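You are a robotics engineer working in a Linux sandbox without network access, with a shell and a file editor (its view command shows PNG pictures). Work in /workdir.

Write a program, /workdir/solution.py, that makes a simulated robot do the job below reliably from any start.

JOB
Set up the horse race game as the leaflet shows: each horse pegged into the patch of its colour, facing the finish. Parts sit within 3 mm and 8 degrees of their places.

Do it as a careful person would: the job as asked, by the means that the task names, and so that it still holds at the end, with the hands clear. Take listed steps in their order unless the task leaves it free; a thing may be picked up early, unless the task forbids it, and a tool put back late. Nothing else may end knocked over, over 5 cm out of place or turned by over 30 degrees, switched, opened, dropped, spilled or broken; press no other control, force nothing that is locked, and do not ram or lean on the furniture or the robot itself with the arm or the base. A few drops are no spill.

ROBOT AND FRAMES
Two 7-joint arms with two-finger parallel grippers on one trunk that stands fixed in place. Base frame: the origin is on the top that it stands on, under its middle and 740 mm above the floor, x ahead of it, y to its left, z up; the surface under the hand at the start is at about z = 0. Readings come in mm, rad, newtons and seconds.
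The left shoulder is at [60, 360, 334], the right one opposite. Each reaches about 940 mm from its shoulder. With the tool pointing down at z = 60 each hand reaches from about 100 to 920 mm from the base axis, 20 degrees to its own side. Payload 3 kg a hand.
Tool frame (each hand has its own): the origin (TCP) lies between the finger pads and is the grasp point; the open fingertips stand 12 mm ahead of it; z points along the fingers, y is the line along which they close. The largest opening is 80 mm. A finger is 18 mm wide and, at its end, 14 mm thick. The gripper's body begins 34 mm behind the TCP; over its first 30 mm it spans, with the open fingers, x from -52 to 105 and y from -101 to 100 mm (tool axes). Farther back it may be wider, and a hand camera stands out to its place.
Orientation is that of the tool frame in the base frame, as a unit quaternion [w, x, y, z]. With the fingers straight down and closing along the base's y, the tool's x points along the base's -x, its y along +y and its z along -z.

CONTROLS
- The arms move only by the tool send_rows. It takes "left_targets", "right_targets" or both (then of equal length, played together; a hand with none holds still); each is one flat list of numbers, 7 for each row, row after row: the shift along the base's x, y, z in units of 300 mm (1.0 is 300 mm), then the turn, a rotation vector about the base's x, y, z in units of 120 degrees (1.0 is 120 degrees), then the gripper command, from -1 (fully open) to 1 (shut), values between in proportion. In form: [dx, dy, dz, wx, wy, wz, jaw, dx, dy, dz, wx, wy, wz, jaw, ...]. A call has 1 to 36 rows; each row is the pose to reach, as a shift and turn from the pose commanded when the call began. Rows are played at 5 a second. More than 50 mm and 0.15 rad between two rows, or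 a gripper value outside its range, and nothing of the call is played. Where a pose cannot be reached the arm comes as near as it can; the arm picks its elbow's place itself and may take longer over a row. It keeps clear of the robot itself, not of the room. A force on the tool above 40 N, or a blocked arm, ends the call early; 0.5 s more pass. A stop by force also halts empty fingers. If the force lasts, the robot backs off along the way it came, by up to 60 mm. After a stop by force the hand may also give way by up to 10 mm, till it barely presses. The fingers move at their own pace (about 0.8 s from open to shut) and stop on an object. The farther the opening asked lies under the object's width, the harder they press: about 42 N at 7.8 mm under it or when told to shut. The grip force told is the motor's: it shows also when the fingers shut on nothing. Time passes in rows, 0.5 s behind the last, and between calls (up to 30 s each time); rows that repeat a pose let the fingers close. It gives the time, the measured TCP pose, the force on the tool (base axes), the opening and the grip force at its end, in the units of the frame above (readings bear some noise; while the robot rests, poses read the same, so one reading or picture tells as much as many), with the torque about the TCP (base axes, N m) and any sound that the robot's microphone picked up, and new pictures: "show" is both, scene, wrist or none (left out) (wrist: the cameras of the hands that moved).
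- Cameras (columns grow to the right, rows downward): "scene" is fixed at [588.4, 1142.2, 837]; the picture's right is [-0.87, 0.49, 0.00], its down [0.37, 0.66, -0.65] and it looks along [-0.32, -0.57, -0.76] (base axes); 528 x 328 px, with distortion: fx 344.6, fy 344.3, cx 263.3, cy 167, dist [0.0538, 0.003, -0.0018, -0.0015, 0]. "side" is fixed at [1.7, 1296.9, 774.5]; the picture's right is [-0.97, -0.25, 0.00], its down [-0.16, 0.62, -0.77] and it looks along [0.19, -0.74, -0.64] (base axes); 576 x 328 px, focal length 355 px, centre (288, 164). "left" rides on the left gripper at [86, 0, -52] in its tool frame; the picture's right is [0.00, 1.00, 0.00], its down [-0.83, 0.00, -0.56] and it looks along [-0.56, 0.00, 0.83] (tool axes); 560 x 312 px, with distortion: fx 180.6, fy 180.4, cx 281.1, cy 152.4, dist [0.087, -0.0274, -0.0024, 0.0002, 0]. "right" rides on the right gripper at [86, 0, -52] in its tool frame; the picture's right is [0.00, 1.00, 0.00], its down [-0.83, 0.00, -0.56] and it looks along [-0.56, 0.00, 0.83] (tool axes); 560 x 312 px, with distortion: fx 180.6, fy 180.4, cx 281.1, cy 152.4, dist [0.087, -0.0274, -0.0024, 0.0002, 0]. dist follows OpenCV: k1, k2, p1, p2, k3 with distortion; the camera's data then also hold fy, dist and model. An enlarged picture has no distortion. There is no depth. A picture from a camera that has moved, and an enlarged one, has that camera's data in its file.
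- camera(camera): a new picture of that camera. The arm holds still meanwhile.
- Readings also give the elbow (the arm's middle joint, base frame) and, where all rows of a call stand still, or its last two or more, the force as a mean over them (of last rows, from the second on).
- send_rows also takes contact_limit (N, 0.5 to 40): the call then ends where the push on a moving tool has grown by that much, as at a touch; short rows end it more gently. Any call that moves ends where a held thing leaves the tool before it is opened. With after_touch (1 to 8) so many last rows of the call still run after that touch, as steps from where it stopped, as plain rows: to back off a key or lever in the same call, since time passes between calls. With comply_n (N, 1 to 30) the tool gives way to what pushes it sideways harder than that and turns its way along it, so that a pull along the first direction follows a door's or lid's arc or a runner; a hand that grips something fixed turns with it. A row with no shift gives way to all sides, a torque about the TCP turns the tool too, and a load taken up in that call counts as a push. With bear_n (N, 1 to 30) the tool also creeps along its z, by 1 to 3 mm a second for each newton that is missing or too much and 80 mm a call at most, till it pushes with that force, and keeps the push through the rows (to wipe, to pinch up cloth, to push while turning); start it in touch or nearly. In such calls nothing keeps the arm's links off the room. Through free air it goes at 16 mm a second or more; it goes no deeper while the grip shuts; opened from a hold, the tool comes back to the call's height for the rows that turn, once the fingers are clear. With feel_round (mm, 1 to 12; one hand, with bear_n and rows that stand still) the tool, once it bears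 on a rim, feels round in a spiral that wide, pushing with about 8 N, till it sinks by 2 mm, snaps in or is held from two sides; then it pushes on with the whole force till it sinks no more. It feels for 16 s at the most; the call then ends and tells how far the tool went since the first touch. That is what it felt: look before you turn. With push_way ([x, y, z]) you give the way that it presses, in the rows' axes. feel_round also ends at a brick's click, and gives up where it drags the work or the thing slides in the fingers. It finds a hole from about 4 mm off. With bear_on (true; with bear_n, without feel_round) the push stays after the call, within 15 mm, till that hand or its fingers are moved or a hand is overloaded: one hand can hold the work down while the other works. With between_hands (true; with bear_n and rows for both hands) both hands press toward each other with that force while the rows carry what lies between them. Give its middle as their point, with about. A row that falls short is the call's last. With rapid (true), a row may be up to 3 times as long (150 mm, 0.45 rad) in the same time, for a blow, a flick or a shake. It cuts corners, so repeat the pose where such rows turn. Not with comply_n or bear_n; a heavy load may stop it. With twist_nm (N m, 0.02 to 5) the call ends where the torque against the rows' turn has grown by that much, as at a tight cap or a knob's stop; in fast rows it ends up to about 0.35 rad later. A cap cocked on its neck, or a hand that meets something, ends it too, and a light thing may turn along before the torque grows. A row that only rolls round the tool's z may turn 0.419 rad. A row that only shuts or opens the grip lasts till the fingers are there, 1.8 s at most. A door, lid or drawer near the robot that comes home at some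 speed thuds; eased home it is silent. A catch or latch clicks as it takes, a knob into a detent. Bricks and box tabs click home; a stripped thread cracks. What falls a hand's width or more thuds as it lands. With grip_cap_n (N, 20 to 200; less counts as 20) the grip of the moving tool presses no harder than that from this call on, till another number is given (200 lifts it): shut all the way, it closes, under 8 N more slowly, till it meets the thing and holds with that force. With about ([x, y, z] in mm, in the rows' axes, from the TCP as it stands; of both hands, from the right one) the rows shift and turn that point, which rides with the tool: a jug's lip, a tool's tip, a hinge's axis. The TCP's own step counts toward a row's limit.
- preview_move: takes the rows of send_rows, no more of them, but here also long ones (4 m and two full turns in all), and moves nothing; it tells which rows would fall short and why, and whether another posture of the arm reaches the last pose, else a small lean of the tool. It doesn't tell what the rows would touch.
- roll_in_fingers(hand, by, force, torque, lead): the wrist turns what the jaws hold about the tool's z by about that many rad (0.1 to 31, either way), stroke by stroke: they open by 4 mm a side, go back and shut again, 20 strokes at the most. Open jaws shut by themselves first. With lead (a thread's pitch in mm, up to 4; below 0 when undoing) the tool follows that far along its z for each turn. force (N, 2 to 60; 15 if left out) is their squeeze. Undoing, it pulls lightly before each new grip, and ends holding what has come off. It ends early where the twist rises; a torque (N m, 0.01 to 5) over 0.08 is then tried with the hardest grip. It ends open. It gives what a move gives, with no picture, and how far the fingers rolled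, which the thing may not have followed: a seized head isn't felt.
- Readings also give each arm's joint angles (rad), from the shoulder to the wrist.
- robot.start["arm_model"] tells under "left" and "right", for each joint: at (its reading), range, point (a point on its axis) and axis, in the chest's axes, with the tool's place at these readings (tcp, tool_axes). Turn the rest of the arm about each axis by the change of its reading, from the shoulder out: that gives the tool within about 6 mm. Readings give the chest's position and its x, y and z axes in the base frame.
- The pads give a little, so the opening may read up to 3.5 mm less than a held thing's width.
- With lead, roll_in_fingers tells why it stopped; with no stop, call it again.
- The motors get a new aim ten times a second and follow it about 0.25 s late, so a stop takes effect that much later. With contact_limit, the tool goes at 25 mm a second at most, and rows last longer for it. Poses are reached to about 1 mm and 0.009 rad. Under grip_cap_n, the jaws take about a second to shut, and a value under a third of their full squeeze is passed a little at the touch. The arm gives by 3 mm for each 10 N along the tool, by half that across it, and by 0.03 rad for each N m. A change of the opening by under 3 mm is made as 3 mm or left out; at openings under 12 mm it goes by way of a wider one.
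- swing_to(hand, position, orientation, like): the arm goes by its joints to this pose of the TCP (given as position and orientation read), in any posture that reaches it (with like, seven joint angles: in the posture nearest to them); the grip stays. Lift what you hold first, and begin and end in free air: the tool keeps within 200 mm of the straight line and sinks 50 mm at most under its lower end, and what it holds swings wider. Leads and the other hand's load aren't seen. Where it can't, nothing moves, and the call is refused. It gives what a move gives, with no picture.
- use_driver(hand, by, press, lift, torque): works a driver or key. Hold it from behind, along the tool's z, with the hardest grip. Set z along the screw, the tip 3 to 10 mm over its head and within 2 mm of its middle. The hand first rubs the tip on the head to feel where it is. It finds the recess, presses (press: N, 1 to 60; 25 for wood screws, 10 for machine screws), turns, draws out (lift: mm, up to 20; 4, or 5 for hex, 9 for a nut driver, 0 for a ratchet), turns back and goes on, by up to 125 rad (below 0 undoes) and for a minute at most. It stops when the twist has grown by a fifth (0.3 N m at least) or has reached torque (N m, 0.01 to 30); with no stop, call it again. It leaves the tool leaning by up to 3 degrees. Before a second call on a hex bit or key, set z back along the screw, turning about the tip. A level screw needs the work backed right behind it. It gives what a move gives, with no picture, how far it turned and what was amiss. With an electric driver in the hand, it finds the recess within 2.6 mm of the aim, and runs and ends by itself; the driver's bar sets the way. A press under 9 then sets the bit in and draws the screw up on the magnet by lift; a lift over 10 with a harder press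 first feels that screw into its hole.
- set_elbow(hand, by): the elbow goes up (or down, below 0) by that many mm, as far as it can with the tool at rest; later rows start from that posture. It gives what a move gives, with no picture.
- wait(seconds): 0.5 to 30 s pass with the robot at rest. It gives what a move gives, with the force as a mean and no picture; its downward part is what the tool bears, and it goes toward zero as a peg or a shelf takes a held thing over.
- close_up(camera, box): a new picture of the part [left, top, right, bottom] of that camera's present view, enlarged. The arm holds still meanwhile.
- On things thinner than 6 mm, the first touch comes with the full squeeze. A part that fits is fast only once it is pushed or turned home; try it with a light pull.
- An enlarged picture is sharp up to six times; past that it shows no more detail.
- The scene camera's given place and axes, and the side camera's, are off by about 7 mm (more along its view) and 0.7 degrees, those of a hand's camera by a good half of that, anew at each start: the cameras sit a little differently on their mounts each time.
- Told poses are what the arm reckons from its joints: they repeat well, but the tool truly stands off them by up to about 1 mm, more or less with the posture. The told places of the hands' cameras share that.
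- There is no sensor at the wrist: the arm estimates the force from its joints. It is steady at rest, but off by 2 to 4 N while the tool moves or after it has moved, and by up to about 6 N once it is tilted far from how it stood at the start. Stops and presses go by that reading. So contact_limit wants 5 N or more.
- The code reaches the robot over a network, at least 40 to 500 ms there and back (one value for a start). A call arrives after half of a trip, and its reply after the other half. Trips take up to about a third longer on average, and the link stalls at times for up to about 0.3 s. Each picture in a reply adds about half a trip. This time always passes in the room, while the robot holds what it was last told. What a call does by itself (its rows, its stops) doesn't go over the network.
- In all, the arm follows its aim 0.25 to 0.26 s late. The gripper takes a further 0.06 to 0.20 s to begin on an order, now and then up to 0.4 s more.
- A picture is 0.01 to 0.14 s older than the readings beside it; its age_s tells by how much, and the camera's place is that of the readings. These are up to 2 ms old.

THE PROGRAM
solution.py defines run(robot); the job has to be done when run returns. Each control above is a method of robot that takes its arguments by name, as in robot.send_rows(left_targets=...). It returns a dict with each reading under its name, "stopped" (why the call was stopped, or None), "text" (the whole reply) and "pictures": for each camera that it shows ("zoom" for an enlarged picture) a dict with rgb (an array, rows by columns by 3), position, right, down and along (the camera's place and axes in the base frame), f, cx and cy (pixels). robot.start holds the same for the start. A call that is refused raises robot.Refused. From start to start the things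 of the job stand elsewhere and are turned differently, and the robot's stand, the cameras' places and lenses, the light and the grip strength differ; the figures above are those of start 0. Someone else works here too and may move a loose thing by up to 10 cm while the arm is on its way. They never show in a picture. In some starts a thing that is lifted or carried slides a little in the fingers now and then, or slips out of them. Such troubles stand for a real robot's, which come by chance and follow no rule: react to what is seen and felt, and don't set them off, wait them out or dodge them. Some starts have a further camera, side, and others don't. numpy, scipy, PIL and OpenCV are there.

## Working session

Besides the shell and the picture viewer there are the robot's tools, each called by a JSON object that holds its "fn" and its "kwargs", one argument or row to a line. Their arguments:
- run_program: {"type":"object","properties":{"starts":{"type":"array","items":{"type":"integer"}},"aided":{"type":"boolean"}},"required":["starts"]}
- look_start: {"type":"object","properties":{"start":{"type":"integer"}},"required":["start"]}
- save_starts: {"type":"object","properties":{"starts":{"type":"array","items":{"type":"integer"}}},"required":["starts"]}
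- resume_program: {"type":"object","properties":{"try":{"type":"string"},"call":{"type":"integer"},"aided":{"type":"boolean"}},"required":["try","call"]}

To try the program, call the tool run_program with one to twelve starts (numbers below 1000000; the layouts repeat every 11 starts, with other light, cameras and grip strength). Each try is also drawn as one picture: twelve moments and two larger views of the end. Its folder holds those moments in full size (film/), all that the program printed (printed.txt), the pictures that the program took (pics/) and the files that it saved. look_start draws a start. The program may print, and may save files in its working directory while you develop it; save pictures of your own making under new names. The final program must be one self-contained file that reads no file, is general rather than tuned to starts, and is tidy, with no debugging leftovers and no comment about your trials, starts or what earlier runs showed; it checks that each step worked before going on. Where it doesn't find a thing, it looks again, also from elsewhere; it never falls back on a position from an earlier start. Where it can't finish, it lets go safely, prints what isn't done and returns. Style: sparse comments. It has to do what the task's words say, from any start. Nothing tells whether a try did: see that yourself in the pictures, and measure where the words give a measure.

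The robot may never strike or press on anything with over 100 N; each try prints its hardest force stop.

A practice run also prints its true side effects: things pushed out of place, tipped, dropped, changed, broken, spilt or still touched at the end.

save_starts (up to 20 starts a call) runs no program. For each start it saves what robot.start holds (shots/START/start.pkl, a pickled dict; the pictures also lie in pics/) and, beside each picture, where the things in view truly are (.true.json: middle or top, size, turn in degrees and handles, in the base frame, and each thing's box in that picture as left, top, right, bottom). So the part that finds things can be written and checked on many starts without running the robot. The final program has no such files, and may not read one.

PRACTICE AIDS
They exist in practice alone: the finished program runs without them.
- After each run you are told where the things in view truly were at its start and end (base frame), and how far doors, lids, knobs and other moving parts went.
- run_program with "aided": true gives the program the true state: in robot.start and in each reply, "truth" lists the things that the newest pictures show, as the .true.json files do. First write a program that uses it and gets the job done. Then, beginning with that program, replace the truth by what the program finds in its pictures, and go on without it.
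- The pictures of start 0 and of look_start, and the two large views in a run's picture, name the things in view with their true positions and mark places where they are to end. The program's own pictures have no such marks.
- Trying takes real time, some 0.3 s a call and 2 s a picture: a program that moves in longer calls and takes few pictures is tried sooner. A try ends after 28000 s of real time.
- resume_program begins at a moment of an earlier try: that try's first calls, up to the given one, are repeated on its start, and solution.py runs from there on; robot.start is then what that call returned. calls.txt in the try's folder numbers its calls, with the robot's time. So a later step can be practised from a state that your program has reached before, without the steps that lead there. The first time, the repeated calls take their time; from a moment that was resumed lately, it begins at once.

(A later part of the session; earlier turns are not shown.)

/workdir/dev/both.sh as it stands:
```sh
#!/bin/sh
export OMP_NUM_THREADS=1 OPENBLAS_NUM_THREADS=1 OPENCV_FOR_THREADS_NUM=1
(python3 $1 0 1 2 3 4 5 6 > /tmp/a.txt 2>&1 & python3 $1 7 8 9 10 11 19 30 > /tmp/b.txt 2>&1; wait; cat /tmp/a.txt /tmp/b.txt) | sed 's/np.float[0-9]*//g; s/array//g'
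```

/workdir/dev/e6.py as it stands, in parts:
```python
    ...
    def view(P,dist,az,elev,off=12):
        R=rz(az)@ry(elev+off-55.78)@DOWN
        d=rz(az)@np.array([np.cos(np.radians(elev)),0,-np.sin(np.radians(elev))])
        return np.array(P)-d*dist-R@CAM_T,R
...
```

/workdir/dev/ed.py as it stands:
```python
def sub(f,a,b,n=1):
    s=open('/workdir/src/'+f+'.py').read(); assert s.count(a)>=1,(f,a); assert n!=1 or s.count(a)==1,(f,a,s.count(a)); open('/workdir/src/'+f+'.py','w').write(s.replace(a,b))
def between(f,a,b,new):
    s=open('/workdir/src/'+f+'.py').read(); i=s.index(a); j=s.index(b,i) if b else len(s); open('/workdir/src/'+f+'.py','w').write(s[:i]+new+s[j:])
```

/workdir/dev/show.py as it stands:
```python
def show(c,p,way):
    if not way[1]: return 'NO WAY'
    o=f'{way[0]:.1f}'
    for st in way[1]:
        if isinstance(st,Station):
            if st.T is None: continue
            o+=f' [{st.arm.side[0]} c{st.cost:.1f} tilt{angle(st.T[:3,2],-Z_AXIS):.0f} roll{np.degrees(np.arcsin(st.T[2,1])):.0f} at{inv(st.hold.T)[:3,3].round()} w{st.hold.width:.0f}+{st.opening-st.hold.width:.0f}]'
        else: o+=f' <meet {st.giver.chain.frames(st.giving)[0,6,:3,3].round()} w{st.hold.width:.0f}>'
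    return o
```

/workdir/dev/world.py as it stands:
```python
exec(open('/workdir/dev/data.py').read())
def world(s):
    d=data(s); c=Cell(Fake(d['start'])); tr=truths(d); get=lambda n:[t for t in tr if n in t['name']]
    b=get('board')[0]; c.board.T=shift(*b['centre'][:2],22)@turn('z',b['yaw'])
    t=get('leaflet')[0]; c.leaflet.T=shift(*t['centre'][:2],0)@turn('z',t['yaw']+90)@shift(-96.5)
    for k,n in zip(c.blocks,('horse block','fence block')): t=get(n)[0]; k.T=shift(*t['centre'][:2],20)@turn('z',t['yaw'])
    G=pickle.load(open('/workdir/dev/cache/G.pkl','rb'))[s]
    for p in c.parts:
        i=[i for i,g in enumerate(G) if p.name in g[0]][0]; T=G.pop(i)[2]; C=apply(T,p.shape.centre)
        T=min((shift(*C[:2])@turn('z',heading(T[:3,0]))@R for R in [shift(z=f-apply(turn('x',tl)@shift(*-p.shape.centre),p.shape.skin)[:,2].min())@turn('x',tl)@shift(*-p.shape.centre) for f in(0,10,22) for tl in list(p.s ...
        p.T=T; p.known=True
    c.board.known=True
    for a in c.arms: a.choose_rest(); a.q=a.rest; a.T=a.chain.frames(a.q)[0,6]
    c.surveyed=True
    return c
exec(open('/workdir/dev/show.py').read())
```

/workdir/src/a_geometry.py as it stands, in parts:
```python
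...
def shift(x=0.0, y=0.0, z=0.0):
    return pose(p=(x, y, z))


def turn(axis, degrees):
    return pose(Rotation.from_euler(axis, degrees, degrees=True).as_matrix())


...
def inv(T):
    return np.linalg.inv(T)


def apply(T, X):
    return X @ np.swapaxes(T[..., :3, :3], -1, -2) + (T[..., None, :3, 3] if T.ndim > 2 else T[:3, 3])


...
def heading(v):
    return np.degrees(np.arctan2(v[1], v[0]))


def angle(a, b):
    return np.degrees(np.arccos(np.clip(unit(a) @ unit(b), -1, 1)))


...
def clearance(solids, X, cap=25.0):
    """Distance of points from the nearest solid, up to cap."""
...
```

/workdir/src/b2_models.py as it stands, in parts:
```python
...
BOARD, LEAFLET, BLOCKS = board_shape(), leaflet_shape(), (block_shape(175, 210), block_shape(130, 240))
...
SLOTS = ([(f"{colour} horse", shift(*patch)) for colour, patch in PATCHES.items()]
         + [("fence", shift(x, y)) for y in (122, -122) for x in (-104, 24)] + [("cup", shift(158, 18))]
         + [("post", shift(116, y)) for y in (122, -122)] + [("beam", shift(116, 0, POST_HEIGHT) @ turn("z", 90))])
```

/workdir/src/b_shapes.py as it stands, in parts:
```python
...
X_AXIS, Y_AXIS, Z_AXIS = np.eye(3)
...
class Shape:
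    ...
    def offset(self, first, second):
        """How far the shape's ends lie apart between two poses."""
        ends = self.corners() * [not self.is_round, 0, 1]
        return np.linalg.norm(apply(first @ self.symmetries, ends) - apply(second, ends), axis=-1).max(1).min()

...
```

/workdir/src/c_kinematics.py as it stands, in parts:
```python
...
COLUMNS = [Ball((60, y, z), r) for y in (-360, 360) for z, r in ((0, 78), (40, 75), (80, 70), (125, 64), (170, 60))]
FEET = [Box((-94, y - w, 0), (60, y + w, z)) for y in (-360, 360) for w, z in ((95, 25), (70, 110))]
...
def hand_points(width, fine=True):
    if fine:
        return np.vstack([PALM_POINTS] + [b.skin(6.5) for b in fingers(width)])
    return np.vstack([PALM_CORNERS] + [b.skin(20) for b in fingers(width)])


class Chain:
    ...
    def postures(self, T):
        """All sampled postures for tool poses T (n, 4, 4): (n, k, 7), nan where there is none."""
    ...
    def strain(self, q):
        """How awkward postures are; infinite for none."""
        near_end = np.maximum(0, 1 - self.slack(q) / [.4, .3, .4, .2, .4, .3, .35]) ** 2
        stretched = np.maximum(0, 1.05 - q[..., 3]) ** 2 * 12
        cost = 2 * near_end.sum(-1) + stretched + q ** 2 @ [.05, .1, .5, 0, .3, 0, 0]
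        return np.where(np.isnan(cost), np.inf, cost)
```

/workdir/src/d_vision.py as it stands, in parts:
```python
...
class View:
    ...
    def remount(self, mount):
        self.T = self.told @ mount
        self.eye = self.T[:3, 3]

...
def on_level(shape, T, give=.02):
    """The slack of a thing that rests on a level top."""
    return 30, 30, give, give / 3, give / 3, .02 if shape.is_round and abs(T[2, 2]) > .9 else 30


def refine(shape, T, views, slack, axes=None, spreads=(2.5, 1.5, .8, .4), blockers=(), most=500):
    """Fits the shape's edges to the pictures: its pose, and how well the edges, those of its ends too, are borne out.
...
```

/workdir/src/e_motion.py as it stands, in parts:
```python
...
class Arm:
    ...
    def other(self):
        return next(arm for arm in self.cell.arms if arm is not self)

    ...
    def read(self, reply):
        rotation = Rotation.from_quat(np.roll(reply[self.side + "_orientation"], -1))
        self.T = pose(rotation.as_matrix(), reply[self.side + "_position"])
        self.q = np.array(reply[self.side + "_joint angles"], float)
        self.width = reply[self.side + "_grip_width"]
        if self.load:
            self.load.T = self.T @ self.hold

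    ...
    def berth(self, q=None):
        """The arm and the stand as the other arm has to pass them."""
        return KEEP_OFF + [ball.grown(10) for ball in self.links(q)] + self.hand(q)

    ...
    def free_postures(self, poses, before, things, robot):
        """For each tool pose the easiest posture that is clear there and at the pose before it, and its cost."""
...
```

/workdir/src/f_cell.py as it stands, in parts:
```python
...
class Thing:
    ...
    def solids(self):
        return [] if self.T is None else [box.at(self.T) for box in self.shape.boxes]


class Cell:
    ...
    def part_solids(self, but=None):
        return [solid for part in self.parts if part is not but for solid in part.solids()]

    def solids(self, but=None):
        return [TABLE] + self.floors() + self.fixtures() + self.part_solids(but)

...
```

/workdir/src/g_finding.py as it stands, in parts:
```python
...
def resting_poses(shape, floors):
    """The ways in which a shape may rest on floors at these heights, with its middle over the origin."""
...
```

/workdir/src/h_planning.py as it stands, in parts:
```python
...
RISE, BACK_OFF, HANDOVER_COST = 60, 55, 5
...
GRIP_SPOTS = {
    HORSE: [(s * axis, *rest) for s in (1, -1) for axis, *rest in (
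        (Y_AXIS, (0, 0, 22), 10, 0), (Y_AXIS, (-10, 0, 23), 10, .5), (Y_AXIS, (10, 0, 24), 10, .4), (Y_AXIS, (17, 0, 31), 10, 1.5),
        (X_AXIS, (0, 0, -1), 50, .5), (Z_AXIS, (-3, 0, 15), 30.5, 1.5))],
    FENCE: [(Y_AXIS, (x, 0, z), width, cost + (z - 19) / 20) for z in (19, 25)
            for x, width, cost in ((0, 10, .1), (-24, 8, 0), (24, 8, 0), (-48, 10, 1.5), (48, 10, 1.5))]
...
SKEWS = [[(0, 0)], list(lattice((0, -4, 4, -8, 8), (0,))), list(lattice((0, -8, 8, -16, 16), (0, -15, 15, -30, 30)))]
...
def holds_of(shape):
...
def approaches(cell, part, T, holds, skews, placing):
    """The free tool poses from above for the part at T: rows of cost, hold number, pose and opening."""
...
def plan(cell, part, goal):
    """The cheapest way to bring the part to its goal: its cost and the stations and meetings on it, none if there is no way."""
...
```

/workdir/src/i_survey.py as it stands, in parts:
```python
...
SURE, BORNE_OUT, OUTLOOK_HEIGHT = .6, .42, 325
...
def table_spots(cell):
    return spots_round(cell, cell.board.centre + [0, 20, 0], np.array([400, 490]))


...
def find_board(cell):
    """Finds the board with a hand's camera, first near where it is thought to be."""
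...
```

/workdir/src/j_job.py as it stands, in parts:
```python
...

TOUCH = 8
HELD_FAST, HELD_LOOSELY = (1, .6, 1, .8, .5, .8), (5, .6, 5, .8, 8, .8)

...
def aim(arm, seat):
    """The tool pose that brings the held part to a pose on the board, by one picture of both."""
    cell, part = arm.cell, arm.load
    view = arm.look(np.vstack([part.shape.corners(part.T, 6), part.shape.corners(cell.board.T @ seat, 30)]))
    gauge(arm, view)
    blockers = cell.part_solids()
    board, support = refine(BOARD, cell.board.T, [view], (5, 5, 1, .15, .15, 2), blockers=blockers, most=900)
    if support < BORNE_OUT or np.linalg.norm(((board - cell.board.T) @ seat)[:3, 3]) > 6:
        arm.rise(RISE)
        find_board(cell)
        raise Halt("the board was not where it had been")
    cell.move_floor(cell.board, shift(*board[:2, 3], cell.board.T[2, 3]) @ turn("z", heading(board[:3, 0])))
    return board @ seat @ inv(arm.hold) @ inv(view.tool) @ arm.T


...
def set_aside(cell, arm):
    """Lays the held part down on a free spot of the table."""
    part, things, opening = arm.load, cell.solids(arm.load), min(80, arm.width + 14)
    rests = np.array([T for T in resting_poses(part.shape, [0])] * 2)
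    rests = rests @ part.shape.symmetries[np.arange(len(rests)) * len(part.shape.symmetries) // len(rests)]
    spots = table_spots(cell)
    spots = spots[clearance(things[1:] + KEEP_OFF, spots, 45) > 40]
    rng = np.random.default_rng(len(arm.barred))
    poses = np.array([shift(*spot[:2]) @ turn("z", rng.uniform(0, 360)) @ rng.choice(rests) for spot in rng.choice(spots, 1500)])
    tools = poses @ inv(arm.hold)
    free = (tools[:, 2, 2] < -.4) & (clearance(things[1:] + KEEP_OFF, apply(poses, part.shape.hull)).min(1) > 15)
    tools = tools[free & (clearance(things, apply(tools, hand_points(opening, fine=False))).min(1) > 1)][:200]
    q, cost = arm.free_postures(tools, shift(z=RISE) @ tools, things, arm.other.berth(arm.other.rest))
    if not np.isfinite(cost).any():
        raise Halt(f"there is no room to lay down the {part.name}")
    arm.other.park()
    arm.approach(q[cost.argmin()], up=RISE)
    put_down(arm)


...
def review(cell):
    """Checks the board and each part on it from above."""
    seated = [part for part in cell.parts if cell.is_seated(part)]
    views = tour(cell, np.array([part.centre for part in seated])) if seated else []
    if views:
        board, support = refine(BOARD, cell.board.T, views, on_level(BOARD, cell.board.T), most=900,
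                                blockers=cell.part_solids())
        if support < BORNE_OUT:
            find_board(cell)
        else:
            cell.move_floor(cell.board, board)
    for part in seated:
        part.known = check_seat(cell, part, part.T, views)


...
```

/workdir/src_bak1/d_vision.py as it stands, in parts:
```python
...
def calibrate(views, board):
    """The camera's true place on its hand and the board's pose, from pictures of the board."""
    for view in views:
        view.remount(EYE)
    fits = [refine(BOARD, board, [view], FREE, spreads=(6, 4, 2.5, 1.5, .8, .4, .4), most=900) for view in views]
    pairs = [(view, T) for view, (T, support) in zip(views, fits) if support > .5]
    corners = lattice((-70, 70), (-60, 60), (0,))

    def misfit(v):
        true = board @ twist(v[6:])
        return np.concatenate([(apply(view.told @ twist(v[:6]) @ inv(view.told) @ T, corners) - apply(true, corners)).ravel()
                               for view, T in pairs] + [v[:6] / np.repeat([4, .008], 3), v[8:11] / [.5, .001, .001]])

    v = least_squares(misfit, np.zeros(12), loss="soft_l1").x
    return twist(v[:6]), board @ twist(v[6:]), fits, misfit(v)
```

```bash
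cd /workdir; python3 - <<'E'
exec(open('/workdir/dev/ed.py').read())
between('j_job','    rests = np.array([T for T','    tools = poses @','''    rests, spots, rng = resting_poses(part.shape, [0]), table_spots(cell), np.random.default_rng(len(arm.barred))
    poses = np.array([shift(x, y) @ turn("z", rng.uniform(0, 360)) @ rng.choice(rests) @ rng.choice(part.shape.symmetries)
                      for x, y, _ in rng.choice(spots, 3000)])
''')
between('j_job','    if views:\n        board, support','    for part in seated:','''    for view in views:
        board, support = refine(BOARD, cell.board.T, [view], on_level(BOARD, cell.board.T), most=900, blockers=cell.part_solids())
        if support > BORNE_OUT and BOARD.offset(board, cell.board.T) < BOARD_DRIFT:
            view.remount(inv(view.told) @ cell.board.T @ inv(board) @ view.T)
        else:
            find_board(cell)
''')
sub('j_job','[:3, 3]) > 6:\n        arm.rise','[:3, 3]) > BOARD_DRIFT:\n        arm.rise')
sub('j_job','TOUCH = 8\n','TOUCH, BOARD_DRIFT = 8, 8\n')
E
cat > dev/p5.py <<'E'
exec(open('/workdir/dev/show.py').read())
MORE=('h_planning',)
exec(open('/workdir/dev/world.py').read())
t0=time.time(); print([len(holds_of(s)) for s in GRIP_SPOTS],time.time()-t0)
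for s in [int(a) for a in sys.argv[1:]]:
    if s in(0,8,30): continue
    c=world(s); left=list(c.parts); print('start',s,c.board.T[:2,3]); T0=time.time()
    for n,G in SLOTS:
        t0=time.time(); ways=[(plan(c,p,c.board.T@G),p) for p in sorted([p for p in left if p.name==n],key=lambda p:np.linalg.norm(p.centre-(c.board.T@G)[:3,3]))[:2]]
        w,p=min(ways,key=lambda x:x[0][0]); left.remove(p)
        if w[0]>9: print('  ',n,apply(p.T,p.shape.centre).round(),show(c,p,w),f'{time.time()-t0:.1f}s',flush=True)
        p.T=c.board.T@G
    print('   time',round(time.time()-T0))
E
head -5 dev/data.py; time sh dev/both.sh dev/p5.py | sed 's/\. / /g; s/  */ /g'
```

```text
LIBS=('a_geometry','b_shapes','b2_models','c_kinematics','d_vision','d2_matching','e_motion','f_cell')+tuple(globals().get('MORE',()))
exec(open('/workdir/dev/lib.py').read())
RUNS={int(p.split('start')[1]):p for p in sorted(glob.glob('/workdir/runs/011_*')+glob.glob('/workdir/runs/012_*')+glob.glob('/workdir/runs/014_*')) if os.path.exists(p+'/data.pkl')}
def data(s): return pickle.load(open(RUNS[s]+'/data.pkl','rb'))
class Fake:
[445, 536, 115, 247, 162] 1.121497631072998
start 1 [361 276.]
 time 40
start 2 [335 180.]
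 time 30
start 3 [333 36.]
 time 23
start 4 [310 385.]
 fence [225 102 30.] NO WAY 12.5s
 time 35
start 5 [343 383.]
 purple horse [184 678 7.] 12.7 [l c0.8 tilt15 roll-0 at[ -6 -13 15.] w30+14] <meet [492 316 187.] w10> [r c0.8 tilt30 roll0 at[17 -0 31.] w10+7] 1.3s
 time 27
start 6 [325 272.]
 black horse [519 642 25.] 9.6 [l c1.9 tilt60 roll0 at[21 0 33.] w10+14] [l c5.9 tilt60 roll0 at[21 0 33.] w10+7] 1.9s
 time 44
[445, 536, 115, 247, 162] 1.1102280616760254
start 7 [335 380.]
 black horse [178 645 6.] 18.3 [l c2.5 tilt15 roll-3 at[ -6 -13 15.] w30+14] <meet [308 314 188.] w10> [r c5.2 tilt45 roll-4 at[13 0 27.] w10+7] 1.4s
 purple horse [135 489 25.] 13.3 [l c8.8 tilt45 roll0 at[-6 -0 28.] w10+32] [l c3.4 tilt45 roll0 at[-6 -0 28.] w10+7] 6.6s
 fence [110 140 20.] 9.7 [r c1.6 tilt30 roll0 at[-52 0 32.] w10+14] [r c5.2 tilt31 roll8 at[-52 0 32.] w10+7] 6.1s
 time 34
start 9 [339 478.]
 time 40
start 10 [318 -27.]
 time 22
start 11 [319 469.]
 fence [110 222 5.] 16.5 [r c2.8 tilt0 roll0 at[-30 13 18.] w20+14] <meet [492 350 189.] w8> [l c5.6 tilt15 roll0 at[24 0 19.] w8+7] 2.9s
 time 31
start 19 [ 341 -512.]
 purple horse [ 138 -474 25.] 14.4 [r c8.1 tilt60 roll0 at[24 0 35.] w10+32] [r c3.6 tilt60 roll0 at[24 0 35.] w10+7] 6.6s
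 fence [ 130 -775 20.] 10.3 [r c0.3 tilt15 roll0 at[-49 0 29.] w10+14] [r c7.9 tilt17 roll-8 at[-49 0 29.] w10+7] 8.9s
 time 43
real	3m22.039s
user	6m1.796s
sys	0m9.503s
```

```bash
cd /workdir; cat > dev/p6.py <<'E'
exec(open('/workdir/dev/show.py').read())
MORE=('h_planning',)
exec(open('/workdir/dev/world.py').read())
c=world(int(sys.argv[1])); left=list(c.parts); print(c.board.T[:3,3],heading(c.board.T[:3,0]))
for k,(n,G) in enumerate(SLOTS):
    p=[p for p in left if p.name==n][0]; left.remove(p)
    if k in(8,9,12):
        goal=c.board.T@G; holds=holds_of(p.shape); print(n,goal[:3,3])
        for b in (0,1):
            found=approaches(c,p,goal,holds,SKEWS[b],True); tools=np.array([r[2] for r in found])
            X=apply(tools,hand_points(20)); g=np.array([clearance(S,X,60).min(1) for S in(COLUMNS,FEET)]).T
            print(b,len(found))
            for i in np.argsort(-g.min(1))[:5]: print('  ',g[i].round(),round(found[i][0],1),'tilt',round(angle(tools[i,:3,2],-Z_AXIS)),tools[i,:3,3].round(),tools[i,:3,2],inv(holds[found[i][1]].T)[:3,3].round(),[a.free_postures(tools[i:i+1],shift(z=RISE)@tools[i:i+1],c.solids(p),a.other.berth(a.other.rest))[1].round(1) for a in c.arms],[a.chain.strain(a.chain.postures(tools[i:i+1])).min().round(1) for a in c.arms])
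    p.T=c.board.T@G
E
python3 dev/p6.py 4 | sed 's/\. / /g; s/  */ /g; s/array//g; s/np.float64//g'
```

```text
[310 385 22.] -91.0
fence [189.83 491.11 22 ]
0 165
 [60 60.] 2.3 tilt 45 [190 518 44.] [-0.01 -0.71 -0.71] [-27 0 22.] [([2.3]), ([inf])] [(0.2), (inf)]
 [60 60.] 1.1 tilt 45 [190 521 47.] [-0.01 -0.71 -0.71] [-30 0 25.] [([2.2]), ([inf])] [(0.2), (inf)]
 [60 60.] 1.1 tilt 30 [190 515 41.] [-0.01 -0.5 -0.87] [-24 0 19.] [([3.8]), ([inf])] [(1.2), (inf)]
 [60 60.] 0.4 tilt 30 [190 517 45.] [-0.01 -0.5 -0.87] [-26 0 23.] [([3.]), ([inf])] [(1.3), (inf)]
 [60 60.] 0.4 tilt 30 [190 519 48.] [-0.01 -0.5 -0.87] [-28 0 26.] [([2.9]), ([inf])] [(1.4), (inf)]
1 901
 [60 60.] 5.0 tilt 60 [192 539 41.] [-0.05 -0.87 -0.5 ] [48 0 19.] [([0.3]), ([inf])] [(0.2), (inf)]
 [60 60.] 1.3 tilt 4 [189 539 49.] [ 0.07 -0 -1 ] [-48 0 28.] [([inf]), ([inf])] [(1.6), (inf)]
 [60 60.] 1.7 tilt 16 [189 539 41.] [ 0.07 0.26 -0.96] [-48 0 19.] [([inf]), ([inf])] [(3.1), (inf)]
 [60 60.] 1.4 tilt 16 [189 538 45.] [ 0.07 0.26 -0.96] [-47 0 23.] [([inf]), ([inf])] [(3.1), (inf)]
 [60 60.] 1.4 tilt 16 [189 541 49.] [ 0.06 -0.26 -0.96] [-50 0 27.] [([inf]), ([inf])] [(2.6), (inf)]
fence [187.6 363.13 22 ]
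0 265
 [ 8 25.] 3.4 tilt 60 [187 308 51.] [ 0.02 0.87 -0.5 ] [55 0 29.] [([inf]), ([inf])] [(0.8), (3.9)]
 [ 4 24.] 3.6 tilt 60 [187 311 49.] [ 0.02 0.87 -0.5 ] [52 0 27.] [([inf]), ([inf])] [(0.8), (3.9)]
 [ 1 24.] 4.0 tilt 60 [187 315 47.] [ 0.02 0.87 -0.5 ] [48 0 25.] [([inf]), ([inf])] [(0.8), (3.9)]
 [-1 24.] 0.9 tilt 45 [187 309 53.] [ 0.01 0.71 -0.71] [54 0 31.] [([inf]), ([inf])] [(5.0), (1.1)]
 [-2 24.] 0.9 tilt 45 [187 309 47.] [ 0.01 0.71 -0.71] [54 0 25.] [([inf]), ([inf])] [(4.3), (1.2)]
1 1314
 [13 35.] 6.4 tilt 60 [191 308 51.] [-0.05 0.87 -0.5 ] [55 0 29.] [([inf]), ([inf])] [(0.6), (2.8)]
 [10 30.] 4.9 tilt 60 [189 308 51.] [-0.02 0.87 -0.5 ] [55 0 29.] [([inf]), ([inf])] [(0.7), (3.3)]
 [10 34.] 6.7 tilt 60 [190 311 49.] [-0.05 0.87 -0.5 ] [52 0 27.] [([inf]), ([inf])] [(0.6), (2.8)]
 [ 8 25.] 3.4 tilt 60 [187 308 51.] [ 0.02 0.87 -0.5 ] [55 0 29.] [([inf]), ([inf])] [(0.8), (3.9)]
 [ 7 34.] 3.6 tilt 46 [191 309 53.] [-0.09 0.71 -0.7 ] [54 0 31.] [([inf]), ([inf])] [(2.4), (0.8)]
post [185.99 271.15 22 ]
0 1844
 [60 60.] 3.3 tilt 60 [186 271 79.] [-0.6 0.62 -0.5 ] [-0 0 57.] [([1.3]), ([0.8])] [(0.1), (0.8)]
 [60 60.] 3.3 tilt 60 [190 265 93.] [-0.42 0.76 -0.5 ] [-7 0 71.] [([1.5]), ([0.8])] [(0.4), (0.8)]
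 [60 60.] 0.9 tilt 45 [186 271 89.] [-0.34 0.62 -0.71] [-0 0 67.] [([1.9]), ([0.6])] [(1.5), (0.5)]
 [60 60.] 0.9 tilt 45 [188 268 92.] [-0.34 0.62 -0.71] [-3 0 70.] [([1.8]), ([0.6])] [(1.2), (0.5)]
 [60 60.] 0.9 tilt 45 [189 266 95.] [-0.34 0.62 -0.71] [-6 0 73.] [([1.7]), ([0.6])] [(1.1), (0.5)]
1 9155
 [60 60.] 4.6 tilt 60 [193 268 72.] [-0.87 0.05 -0.5 ] [ 7 0 50.] [([1.2]), ([0.4])] [(0.0), (0.4)]
 [60 60.] 6.5 tilt 60 [187 261 91.] [-0.81 0.31 -0.5 ] [-4 0 69.] [([1.3]), ([0.5])] [(0.2), (0.5)]
 [60 60.] 3.6 tilt 46 [193 267 60.] [-0.27 0.66 -0.7 ] [ 6 0 38.] [([1.7]), ([0.6])] [(0.5), (0.5)]
 [60 60.] 6.9 tilt 60 [193 265 58.] [-0.28 0.82 -0.5 ] [ 7 0 36.] [([1.2]), ([1.6])] [(0.1), (1.4)]
 [60 60.] 6.2 tilt 60 [193 278 72.] [-0.87 -0.05 -0.5 ] [ 7 0 50.] [([1.2]), ([0.4])] [(0.0), (0.3)]
```

```bash
cd /workdir && ls src dev && wc -l src/* && cat src/a_geometry.py src/b_shapes.py src/b2_models.py
```

```text
dev:
O.pkl
base.py
boardfit.py
both.sh
c1.py
c2.py
cache
data.py
e1.py
e2.py
e3.py
e4.py
e5.py
e6.py
e7.py
e8.py
e9.py
ed.py
g.png
g1.png
g1.py
g2.png
g2.py
g3.png
grid.py
kin.py
l1.py
lib.py
listtruth.py
m010.pkl
m1.py
m2.py
m3.py
m_left.png
m_scene.png
mk.sh
mont.py
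p1.py
p2.py
p3.py
p4.py
p5.py
p6.py
probe.py
probe2.py
r1.py
r2.py
r3.py
r4.py
r5.py
r6.py
r7.py
rec.py
replay.py
s1.py
s10.py
s2.py
s3.py
s4.py
s5.py
s6.py
s7.py
s8.py
s9.py
show.py
t1.py
t2.py
t3.py
t4.py
t5.py
t_kin.py
util.py
v1.py
v2.py
world.py
wrap.py

src:
a_geometry.py
b2_models.py
b_shapes.py
c_kinematics.py
d2_matching.py
d_vision.py
e_motion.py
f_cell.py
g_finding.py
h_planning.py
i_survey.py
j_job.py
  143 src/a_geometry.py
  119 src/b2_models.py
  157 src/b_shapes.py
  112 src/c_kinematics.py
  114 src/d2_matching.py
  126 src/d_vision.py
  288 src/e_motion.py
  120 src/f_cell.py
   76 src/g_finding.py
  177 src/h_planning.py
  218 src/i_survey.py
  261 src/j_job.py
 1911 total
"""Sets up the horse race game: horses, fences, cup, posts and beam, in the leaflet's order."""
import functools
import heapq
import itertools
from collections import namedtuple

import cv2
import numpy as np
from scipy.optimize import least_squares
from scipy.spatial.transform import Rotation

# ---------------------------------------------------------------- geometry (mm, 4x4 poses)

EYE = np.eye(4)


def unit(v):
    v = np.asarray(v, float)
    return v / np.maximum(np.linalg.norm(v, axis=-1, keepdims=True), 1e-9)


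def pose(R=np.eye(3), p=(0, 0, 0)):
    T = np.eye(4)
    T[:3, :3], T[:3, 3] = R, p
    return T


def shift(x=0.0, y=0.0, z=0.0):
    return pose(p=(x, y, z))


def turn(axis, degrees):
    return pose(Rotation.from_euler(axis, degrees, degrees=True).as_matrix())


def twist(v):
    return pose(Rotation.from_rotvec(v[3:]).as_matrix(), v[:3])


def untwist(T):
    return np.r_[T[:3, 3], Rotation.from_matrix(T[:3, :3]).as_rotvec()]


def inv(T):
    return np.linalg.inv(T)


def apply(T, X):
    return X @ np.swapaxes(T[..., :3, :3], -1, -2) + (T[..., None, :3, 3] if T.ndim > 2 else T[:3, 3])


def frame(y, z, p):
    return pose(np.column_stack([np.cross(y, z), y, z]), p)


def heading(v):
    return np.degrees(np.arctan2(v[1], v[0]))


def angle(a, b):
    return np.degrees(np.arccos(np.clip(unit(a) @ unit(b), -1, 1)))


def lattice(*axes):
    return np.stack(np.meshgrid(*axes, indexing="ij"), -1).reshape(-1, len(axes)).astype(float)


def span(lo, hi, step):
    return np.linspace(lo, hi, max(2, int(np.ceil((hi - lo) / step)) + 1))


def dot(a, b):
    return (a * b).sum(-1)


class Box:
    def __init__(self, lo, hi, T=EYE):
        lo, hi = np.array(lo, float), np.array(hi, float)
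        self.T, self.half = T @ shift(*(lo + hi) / 2), (hi - lo) / 2
        self.centre, self.extent = self.T[:3, 3], np.abs(self.T[:3, :3]) @ self.half

    def at(self, T):
        return Box(-self.half, self.half, T @ self.T)

    def grown(self, margin):
        return Box(-self.half - margin, self.half + margin, self.T)

    def local(self, X):
        return (X - self.centre) @ self.T[:3, :3]

    def distance(self, X):
        d = np.abs(self.local(X)) - self.half
        return np.linalg.norm(np.maximum(d, 0), axis=-1) + np.minimum(d.max(-1), 0)

    def hides(self, X, eye):
        start = self.local(eye)
        ray = self.local(X) - start + 1e-9
        a, b = (-self.half - start) / ray, (self.half - start) / ray
        enter, leave = np.minimum(a, b).max(-1), np.maximum(a, b).min(-1)
        return (enter < leave) & (enter < 0.995) & (enter > 0)

    def skin(self, step):
        X = lattice(*(span(-h, h, step) for h in self.half))
        return apply(self.T, X[(np.abs(X) > self.half - 1e-6).any(1)])


class Ball:
    def __init__(self, centre, radius):
        self.centre, self.extent = np.array(centre, float), radius

    def grown(self, margin):
        return Ball(self.centre, self.extent + margin)

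    def distance(self, X):
        return np.linalg.norm(X - self.centre, axis=-1) - self.extent

    def hides(self, X, eye):
        ray = X - eye
        nearest = np.clip(ray @ (self.centre - eye) / dot(ray, ray), 0, 1)
        return self.distance(eye + ray * nearest[..., None]) < 0


def clearance(solids, X, cap=25.0):
    """Distance of points from the nearest solid, up to cap."""
    flat = X.reshape(-1, 3)
    gap = np.full(len(flat), float(cap))
    lo, hi = flat.min(0, initial=np.inf) - cap, flat.max(0, initial=-np.inf) + cap
    for solid in solids:
        if (solid.centre - solid.extent < hi).all() and (solid.centre + solid.extent > lo).all():
            near = (np.abs(flat - solid.centre) < solid.extent + cap).all(1)
            gap[near] = np.minimum(gap[near], solid.distance(flat[near]))
    return gap.reshape(X.shape[:-1])


def hidden(solids, X, eye):
    out = np.zeros(X.shape[:-1], bool)
    for solid in solids:
        ray = solid.centre - eye
        radius = np.linalg.norm(solid.extent)
        near = Ball(solid.centre, radius).hides(X, eye) if ray @ ray > radius ** 2 else ~out
        if near.any():
            out[near] |= solid.hides(X[near], eye)
    return out


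# ---------------------------------------------------------------- shapes

# Edge rows: centre, tangent, the two face normals, rounding radius, role, polarity.
CREASE, SMOOTH, PAINT = range(3)
Piece = namedtuple("Piece", "edges skin colour contains")
X_AXIS, Y_AXIS, Z_AXIS = np.eye(3)
ROUND = 24


def edge_rows(centres, tangent, first, second, radius=0.0, role=CREASE, polarity=0):
    columns = [np.broadcast_to(v, centres.shape) for v in (centres, tangent, first, second)]
    return np.hstack(columns + [np.broadcast_to(v, len(centres))[:, None] for v in (radius, role, polarity)])


def between(a, b, step):
    count = max(1, round(np.linalg.norm(b - a) / step))
    return a + (b - a) * (np.arange(count)[:, None] + .5) / count


def prism(outline, half, colour, rounding=0.0, step=1.6, y=0.0):
    """An anticlockwise outline in x and z, drawn out along y."""
    outline = np.array(outline, float)
    corners = np.c_[outline[:, 0], np.full(len(outline), y), outline[:, 1]]
    sides = unit(np.roll(corners, -1, 0) - corners)
    normals = np.cross(Y_AXIS, sides)
    edges, skin = [], []
    for a, b, side, normal, before in zip(corners, np.roll(corners, -1, 0), sides, normals, np.roll(normals, 1, 0)):
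        rim = between(a, b, step)
        for face in (Y_AXIS, -Y_AXIS):
            edges.append(edge_rows(rim + face * (half - rounding) - normal * rounding, side, normal, face, rounding))
        if before @ side < 0:
            across = between(a - half * Y_AXIS, a + half * Y_AXIS, step) - (normal + before) * rounding
            edges.append(edge_rows(across, Y_AXIS, normal, before, rounding, CREASE if normal @ before < .85 else SMOOTH))
        wall = (rim[:, None] + between(-half * Y_AXIS, half * Y_AXIS, step)).reshape(-1, 3)
        skin.append(np.hstack([wall, np.broadcast_to(normal, wall.shape)]))

    def contains(X):
        inside = np.zeros(X.shape[:-1], bool)
        for (x0, z0), (x1, z1) in zip(outline, np.roll(outline, -1, 0)):
            if z0 != z1:
                inside ^= ((z0 > X[..., 2]) != (z1 > X[..., 2])) & (X[..., 0] < x0 + (X[..., 2] - z0) * (x1 - x0) / (z1 - z0))
        return inside & (np.abs(X[..., 1] - y) < half)

    lo, hi = corners.min(0), corners.max(0)
    sheet = lattice(np.arange(lo[0] + step / 2, hi[0], step), [y], np.arange(lo[2] + step / 2, hi[2], step))
    sheet = sheet[contains(sheet)]
    skin += [np.hstack([sheet + face * half, np.broadcast_to(face, sheet.shape)]) for face in (Y_AXIS, -Y_AXIS)]
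    return Piece(np.vstack(edges), np.vstack(skin), colour, contains)


def slab(x0, x1, z0, z1, half, colour, rounding=0.0, step=1.6):
    return prism([(x0, z0), (x1, z0), (x1, z1), (x0, z1)], half, colour, rounding, step)


def lathe(profile, colour, x=0.0, step=1.6):
    """A profile of radius and height, from the bottom up, turned about z."""
    profile, origin = np.array(profile, float), x * X_AXIS
    slopes = unit(np.diff(profile, axis=0))

    def around(radial, height, angles):
        return np.c_[radial * np.cos(angles), radial * np.sin(angles), np.full(len(angles), height)]

    def circle(radius):
        return np.linspace(0, 2 * np.pi, max(6, round(2 * np.pi * radius / step)), endpoint=False)

    edges, skin, sectors = [], [], np.arange(8) * np.pi / 4
    for i, (a, b, (dr, dz)) in enumerate(zip(profile, profile[1:], slopes)):
        for r, z in between(a, b, step):
            skin.append(np.hstack([origin + around(r, z, circle(r)), around(dz, -dr, circle(r))]))
            if dz > .4:
                centres = np.tile(origin + (z + r * dr / dz) * Z_AXIS, (8, 1))
                edges.append(edge_rows(centres, around(dr, dz, sectors), around(dz, -dr, sectors - np.pi / 8),
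                                       around(dz, -dr, sectors + np.pi / 8), r / dz, SMOOTH))
        er, ez = slopes[i - 1]
        if i and er * dz - ez * dr > 0:
            angles = circle(a[0])
            edges.append(edge_rows(origin + around(*a, angles), around(1, 0, angles + np.pi / 2), around(dz, -dr, angles),
                                   around(ez, -er, angles), 0, CREASE if er * dr + ez * dz < .85 else SMOOTH))
    solid = prism(profile, 1, colour).contains

    def contains(X):
        radius = np.hypot(X[..., 0] - x, X[..., 1]) + 1e-3
        return solid(np.stack([radius, 0 * radius, X[..., 2]], -1))

    return Piece(np.vstack(edges), np.vstack(skin), colour, contains)


def stroke(a, b, normal, polarity=0, step=2.5):
    a, b = np.array(a, float), np.array(b, float)
    return edge_rows(between(a, b, step), unit(b - a), normal, normal, 0, PAINT, polarity)


def ring(centre, radius, count, upright=False):
    angles = np.linspace(0, 2 * np.pi, count, endpoint=False)
    out = np.c_[np.cos(angles), np.sin(angles), 0 * angles]
    normal = out if upright else Z_AXIS
    return edge_rows(centre + radius * out, np.cross(Z_AXIS, out), normal, normal, 0, PAINT)


class Shape:
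    """Edges and coloured skin of a thing in its own frame, which has x along it and z up from its seat.

    Stances are the tilts at which it can rest, each with the range of headings worth trying.
    Turns is in how many headings it looks alike.
    """

    def __init__(self, pieces, stances, marks=(), paint=None, boxes=None, convex=False, turns=1):
        self.stances, self.is_round = stances, turns == ROUND
        self.symmetries = np.array([turn("z", 360 * k / turns) for k in range(turns)])
        self.edges = np.vstack([p.edges for p in pieces] + list(marks))
        skin = np.vstack([p.skin for p in pieces])
        colours = np.concatenate([np.full(len(p.skin), p.colour, dtype="U8") for p in pieces])
        outer = ~np.any([p.contains(skin[:, :3] + .3 * skin[:, 3:]) for p in pieces], 0)
        self.skin, self.normals, self.colours = skin[outer, :3], skin[outer, 3:], colours[outer]
        if paint:
            paint(self.skin, self.normals, self.colours)
        self.lo, self.hi = self.skin.min(0), self.skin.max(0)
        self.centre, self.size = (self.lo + self.hi) / 2, np.linalg.norm(self.hi - self.lo)
        self.boxes = boxes or [Box(self.lo, self.hi)]
        self.hull = np.vstack([box.skin(max(9, self.size / 25)) for box in self.boxes])
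        self.filled = None
        if not convex:
            axes = [np.arange(lo - .75, hi + 1, .5) for lo, hi in zip(self.lo, self.hi)]
            cells = lattice(*axes).reshape(*map(len, axes), 3)
            self.filled = np.any([p.contains(cells) for p in pieces], 0)

    def corners(self, T=EYE, margin=0):
        return apply(T, lattice(*zip(self.lo - margin, self.hi + margin)))

    def offset(self, first, second):
        """How far the shape's ends lie apart between two poses."""
        ends = self.corners() * [not self.is_round, 0, 1]
        return np.linalg.norm(apply(first @ self.symmetries, ends) - apply(second, ends), axis=-1).max(1).min()

    def shades(self, X, eye):
        """Which points the shape itself hides from the eye."""
        if self.filled is None:
            return np.zeros(len(X), bool)
        ray = unit(eye - X) + 1e-9
        depth = np.maximum((self.lo - X) / ray, (self.hi - X) / ray).min(1).clip(0)
        steps = X[:, None] + ray[:, None] * (depth[:, None] * np.linspace(0, 1, 28) ** 1.5)[..., None]
        cells = np.clip((steps - self.lo + 1) * 2, 0, np.array(self.filled.shape) - 1).astype(int)
        return self.filled[cells[..., 0], cells[..., 1], cells[..., 2]].any(1)

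    def lines(self, eye):
        """Edges turned to the eye: points, tangents, outward normals, whether each is a sure one, and polarity."""
        centre, tangent, first, second = (self.edges[:, i:i + 3] for i in (0, 3, 6, 9))
        radius, role, polarity = self.edges[:, 12:].T
        ray = unit(eye - centre - unit(first + second) * radius[:, None])
        a, b = dot(first, ray), dot(second, ray)
        contour = a * b < 0
        outward = unit(np.where(contour[:, None], first * np.abs(b)[:, None] + second * np.abs(a)[:, None], first + second))
        shown = contour | ((role != SMOOTH) & (np.minimum(a, b) > .12))
        points = centre + outward * radius[:, None]
        return points[shown], tangent[shown], outward[shown], (contour | (role == PAINT))[shown], polarity[shown]


PATCHES = {"yellow": (-132, 18), "blue": (-68, 54), "red": (-132, 90),
           "black": (-68, -90), "orange": (-132, -54), "purple": (-68, -18)}
BOARD_HEIGHT, BLOCK_HEIGHT, PEG, POST_HEIGHT = 22, 20, 10, 76
HORSE_OUTLINE = [
    (-28.7, 29.8), (-31, 27.9), (-24.9, 24.7), (-18, 25.9), (-17.6, 22.8), (-19.7, 18.9), (-24.3, 17.3),
    (-30.4, 11.9), (-28.6, 9.9), (-23.3, 14), (-18.1, 14.8), (-14.4, 16.5), (-14.8, 14), (-18.4, 11.8), (-21.4, 6),
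    (-18.4, 6), (-16.2, 9.7), (-10.6, 12.3), (-7.4, 17.8), (-2, 16.6), (4.9, 16.7), (9.2, 13.4), (12.1, 11),
    (7.3, 7.7), (8.2, 6), (10.4, 6), (16.2, 10.4), (13.2, 15.9), (18.8, 15.4), (28.6, 9.2), (29.8, 11.6),
    (19.7, 19), (14.4, 20.4), (15, 24.1), (18.1, 29.1), (21.1, 29.1), (25.6, 25.3), (29.3, 24.7), (31, 27.2),
    (27.6, 32.2), (24.2, 35.9), (23.4, 40), (21.2, 37.2), (16.2, 37.9), (17.3, 35.9), (11.6, 35.9), (13.1, 34.1),
    (7.5, 32.4), (4.4, 29.1), (-3.2, 27.7), (-10.4, 29.7), (-15.6, 29.1), (-19.2, 31), (-24.3, 31.6), (-29.7, 35.8)]


def peg(x=0.0):
    return lathe([(0, -PEG), (1.5, -PEG), (3, 1.5 - PEG), (3, 0), (0, 0)], "wood", x)


def horse_shape():
    label = [(-6, 17), (6, 17), (6, 27), (-6, 27)]
    marks = [stroke((a[0], 5 * s, a[1]), (b[0], 5 * s, b[1]), s * Y_AXIS, 0, 1.6)
             for s in (1, -1) for a, b in zip(label, label[1:] + label[:1])]

    def paint(X, normals, colours):
        colours[(np.abs(normals[:, 1]) > .5) & (np.abs(X[:, 0]) < 6.5) & (np.abs(X[:, 2] - 22) < 5.5)] = ""

    boxes = [Box((-31, -5, 9), (31, 5, 36)), Box((12, -5, 36), (26, 5, 40)), Box((-25, -6.5, 0), (25, 6.5, 9)),
             Box((-19, -3, -PEG), (19, 3, 0))]
    pieces = [prism(HORSE_OUTLINE, 5, "own"), slab(-25, 25, 0, 6, 6.5, "wood", .8), peg(-16), peg(16)]
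    return Shape(pieces, {0: 360, 93: 360, -93: 360}, marks, paint, boxes)


def fence_shape():
    posts = [slab(x - 5, x + 5, 0, 30, 5, "own", .8, 2) for x in (-48, 0, 48)]
    rails = [slab(-56, 56, z, z + 7, 4, "own", .8, 2) for z in (8.5, 21.5)]
    boxes = [Box((-56, -5, 8), (56, 5, 30))] + [Box((x - 5, -5, z), (x + 5, 5, 8)) for x, z in ((-48, -PEG), (0, 0), (48, -PEG))]
    return Shape(posts + rails + [peg(-48), peg(48)], {0: 180, 90: 360}, boxes=boxes, turns=2)


def cup_shape():
    profile = [(0, 0), (11, 0), (11, 4.5), (4, 7), (4, 15), (11, 22), (13, 40), (11.5, 40), (9.7, 23), (0, 19)]
    boxes = [Box((-12, -12, 18), (12, 12, 40)), Box((-10, -10, 0), (10, 10, 6)), Box((-3, -3, -PEG), (3, 3, 18))]
    return Shape([lathe(profile, "own"), peg()], {0: 0, 87: 360, 180: 0}, boxes=boxes, turns=ROUND)


def post_shape():
    bands, top = np.linspace(14.6, 70.6, 6), POST_HEIGHT
    shaft = lathe([(0, 0), (9, 0), (9, 4), (7, 6), (7, top), (0, top)], "white")
    tip = lathe([(0, top), (3, top), (3, top + 8.5), (1.5, top + PEG), (0, top + PEG)], "wood")

    def paint(X, normals, colours):
        colours[np.searchsorted(bands, X[:, 2]) % 2 == 1] = "own"

    boxes = [Box((-7, -7, 0), (7, 7, top)), Box((-3, -3, -PEG), (3, 3, top + PEG))]
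    marks = [ring(z * Z_AXIS, 7, 24, upright=True) for z in bands]
    return Shape([shaft, tip, peg()], {0: 0, 91.6: 360}, marks, paint, boxes, turns=ROUND)


def beam_shape():
    def paint(X, normals, colours):
        colours[(np.abs(normals[:, 1]) > .5) & (np.abs(X[:, 0]) < 64)] = ""

    return Shape([slab(-134, 134, 0, 26, 8, "own", 1.2, 2)], {0: 180, 90: 180}, paint=paint, convex=True, turns=2)


def block_shape(length, width):
    return Shape([slab(-length / 2, length / 2, -BLOCK_HEIGHT, 0, width / 2, "own", 1.5, 4)], {0: 180}, convex=True, turns=2)


def leaflet_shape():
    """The lowest strip of the sheet with its two pictures; the boxes take in the whole stand."""
    lean = turn("y", -62)
    outline = apply(lean, np.array([(0, 0, -3), (100, 0, -3), (100, 0, 0), (0, 0, 0.)]))[:, ::2]
    pictures = [[(16, -56), (84, -56), (84, -146), (16, -146)], [(15, 130), (56, 152), (73, 84), (43, 50)]]
    marks = [stroke(*apply(lean, np.c_[[a, b], [0, 0]]), lean[:3, 2])
             for corners in pictures for a, b in zip(corners, corners[1:] + corners[:1])]

    def paint(X, normals, colours):
        sheet = X @ lean[:3, :2]
        for corners in pictures:
            colours[[cv2.pointPolygonTest(np.float32(corners), tuple(point), False) > 0 for point in sheet]] = "own"

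    boxes = [Box((0, -210, -3), (300, 210, 0), lean), Box((0, -210, 0), (193, 210, 4)), Box((70, -210, 0), (193, 210, 125))]
    return Shape([prism(outline, 210, "", 0, 4)], {0: 40}, marks, paint, boxes, convex=True)


def board_shape():
    holes = ([(x, y) for x in range(-148, 77, 32) for y in range(-90, 91, 36)]
             + [(x, y) for x in (-152, -56, -24, 72, 116) for y in (-122, 122)] + [(158, 18)])
    marks = [ring(np.array([x, y, 0]), 3.6, 10) for x, y in holes]
    for y, s in itertools.product(range(-108, 109, 36), (1, -1)):
        marks.append(stroke((-175, y + .8 * s, 0), (102, y + .8 * s, 0), Z_AXIS, s, 6))
    for (x, y), s in itertools.product(PATCHES.values(), (1, -1)):
        marks.append(stroke((x - 24, y + 14 * s, 0), (x + 24, y + 14 * s, 0), Z_AXIS, 0, 4))
        marks.append(stroke((x + 28 * s, y - 10, 0), (x + 28 * s, y + 10, 0), Z_AXIS))
    marks += [stroke((x, -108, 0), (x, 108, 0), Z_AXIS, 0, 4) for x in (104, 116, 128)]
    marks += [stroke((104, y, 0), (128, y, 0), Z_AXIS, 0, 6) for y in range(-108, 109, 12)]

    def paint(X, normals, colours):
        top = normals[:, 2] > .5
        colours[top] = "green"
        track = top & (X[:, 0] < 128) & (np.abs(X[:, 1]) < 108)
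        chequer = np.where(((X[track, 0] - 104) // 12 + X[track, 1] // 12) % 2, "black", "white")
        colours[track] = np.where(X[track, 0] > 104, chequer, "own")
        for colour, centre in PATCHES.items():
            colours[top & (np.abs(X[:, :2] - centre) < (26, 12)).all(1)] = colour

    return Shape([slab(-180, 180, -BOARD_HEIGHT, 0, 136, "", 1.5, 4)], {0: 360}, marks, paint, convex=True)


BOARD, LEAFLET, BLOCKS = board_shape(), leaflet_shape(), (block_shape(175, 210), block_shape(130, 240))
HORSE, FENCE, CUP, POST, BEAM = horse_shape(), fence_shape(), cup_shape(), post_shape(), beam_shape()
PEG_REACH = {HORSE: 16, FENCE: 48, CUP: 0, POST: 0, BEAM: 122}

# The leaflet's steps: each part with its pose on the board, whose x points to the finish.
SLOTS = ([(f"{colour} horse", shift(*patch)) for colour, patch in PATCHES.items()]
         + [("fence", shift(x, y)) for y in (122, -122) for x in (-104, 24)] + [("cup", shift(158, 18))]
         + [("post", shift(116, y)) for y in (122, -122)] + [("beam", shift(116, 0, POST_HEIGHT) @ turn("z", 90))])
```

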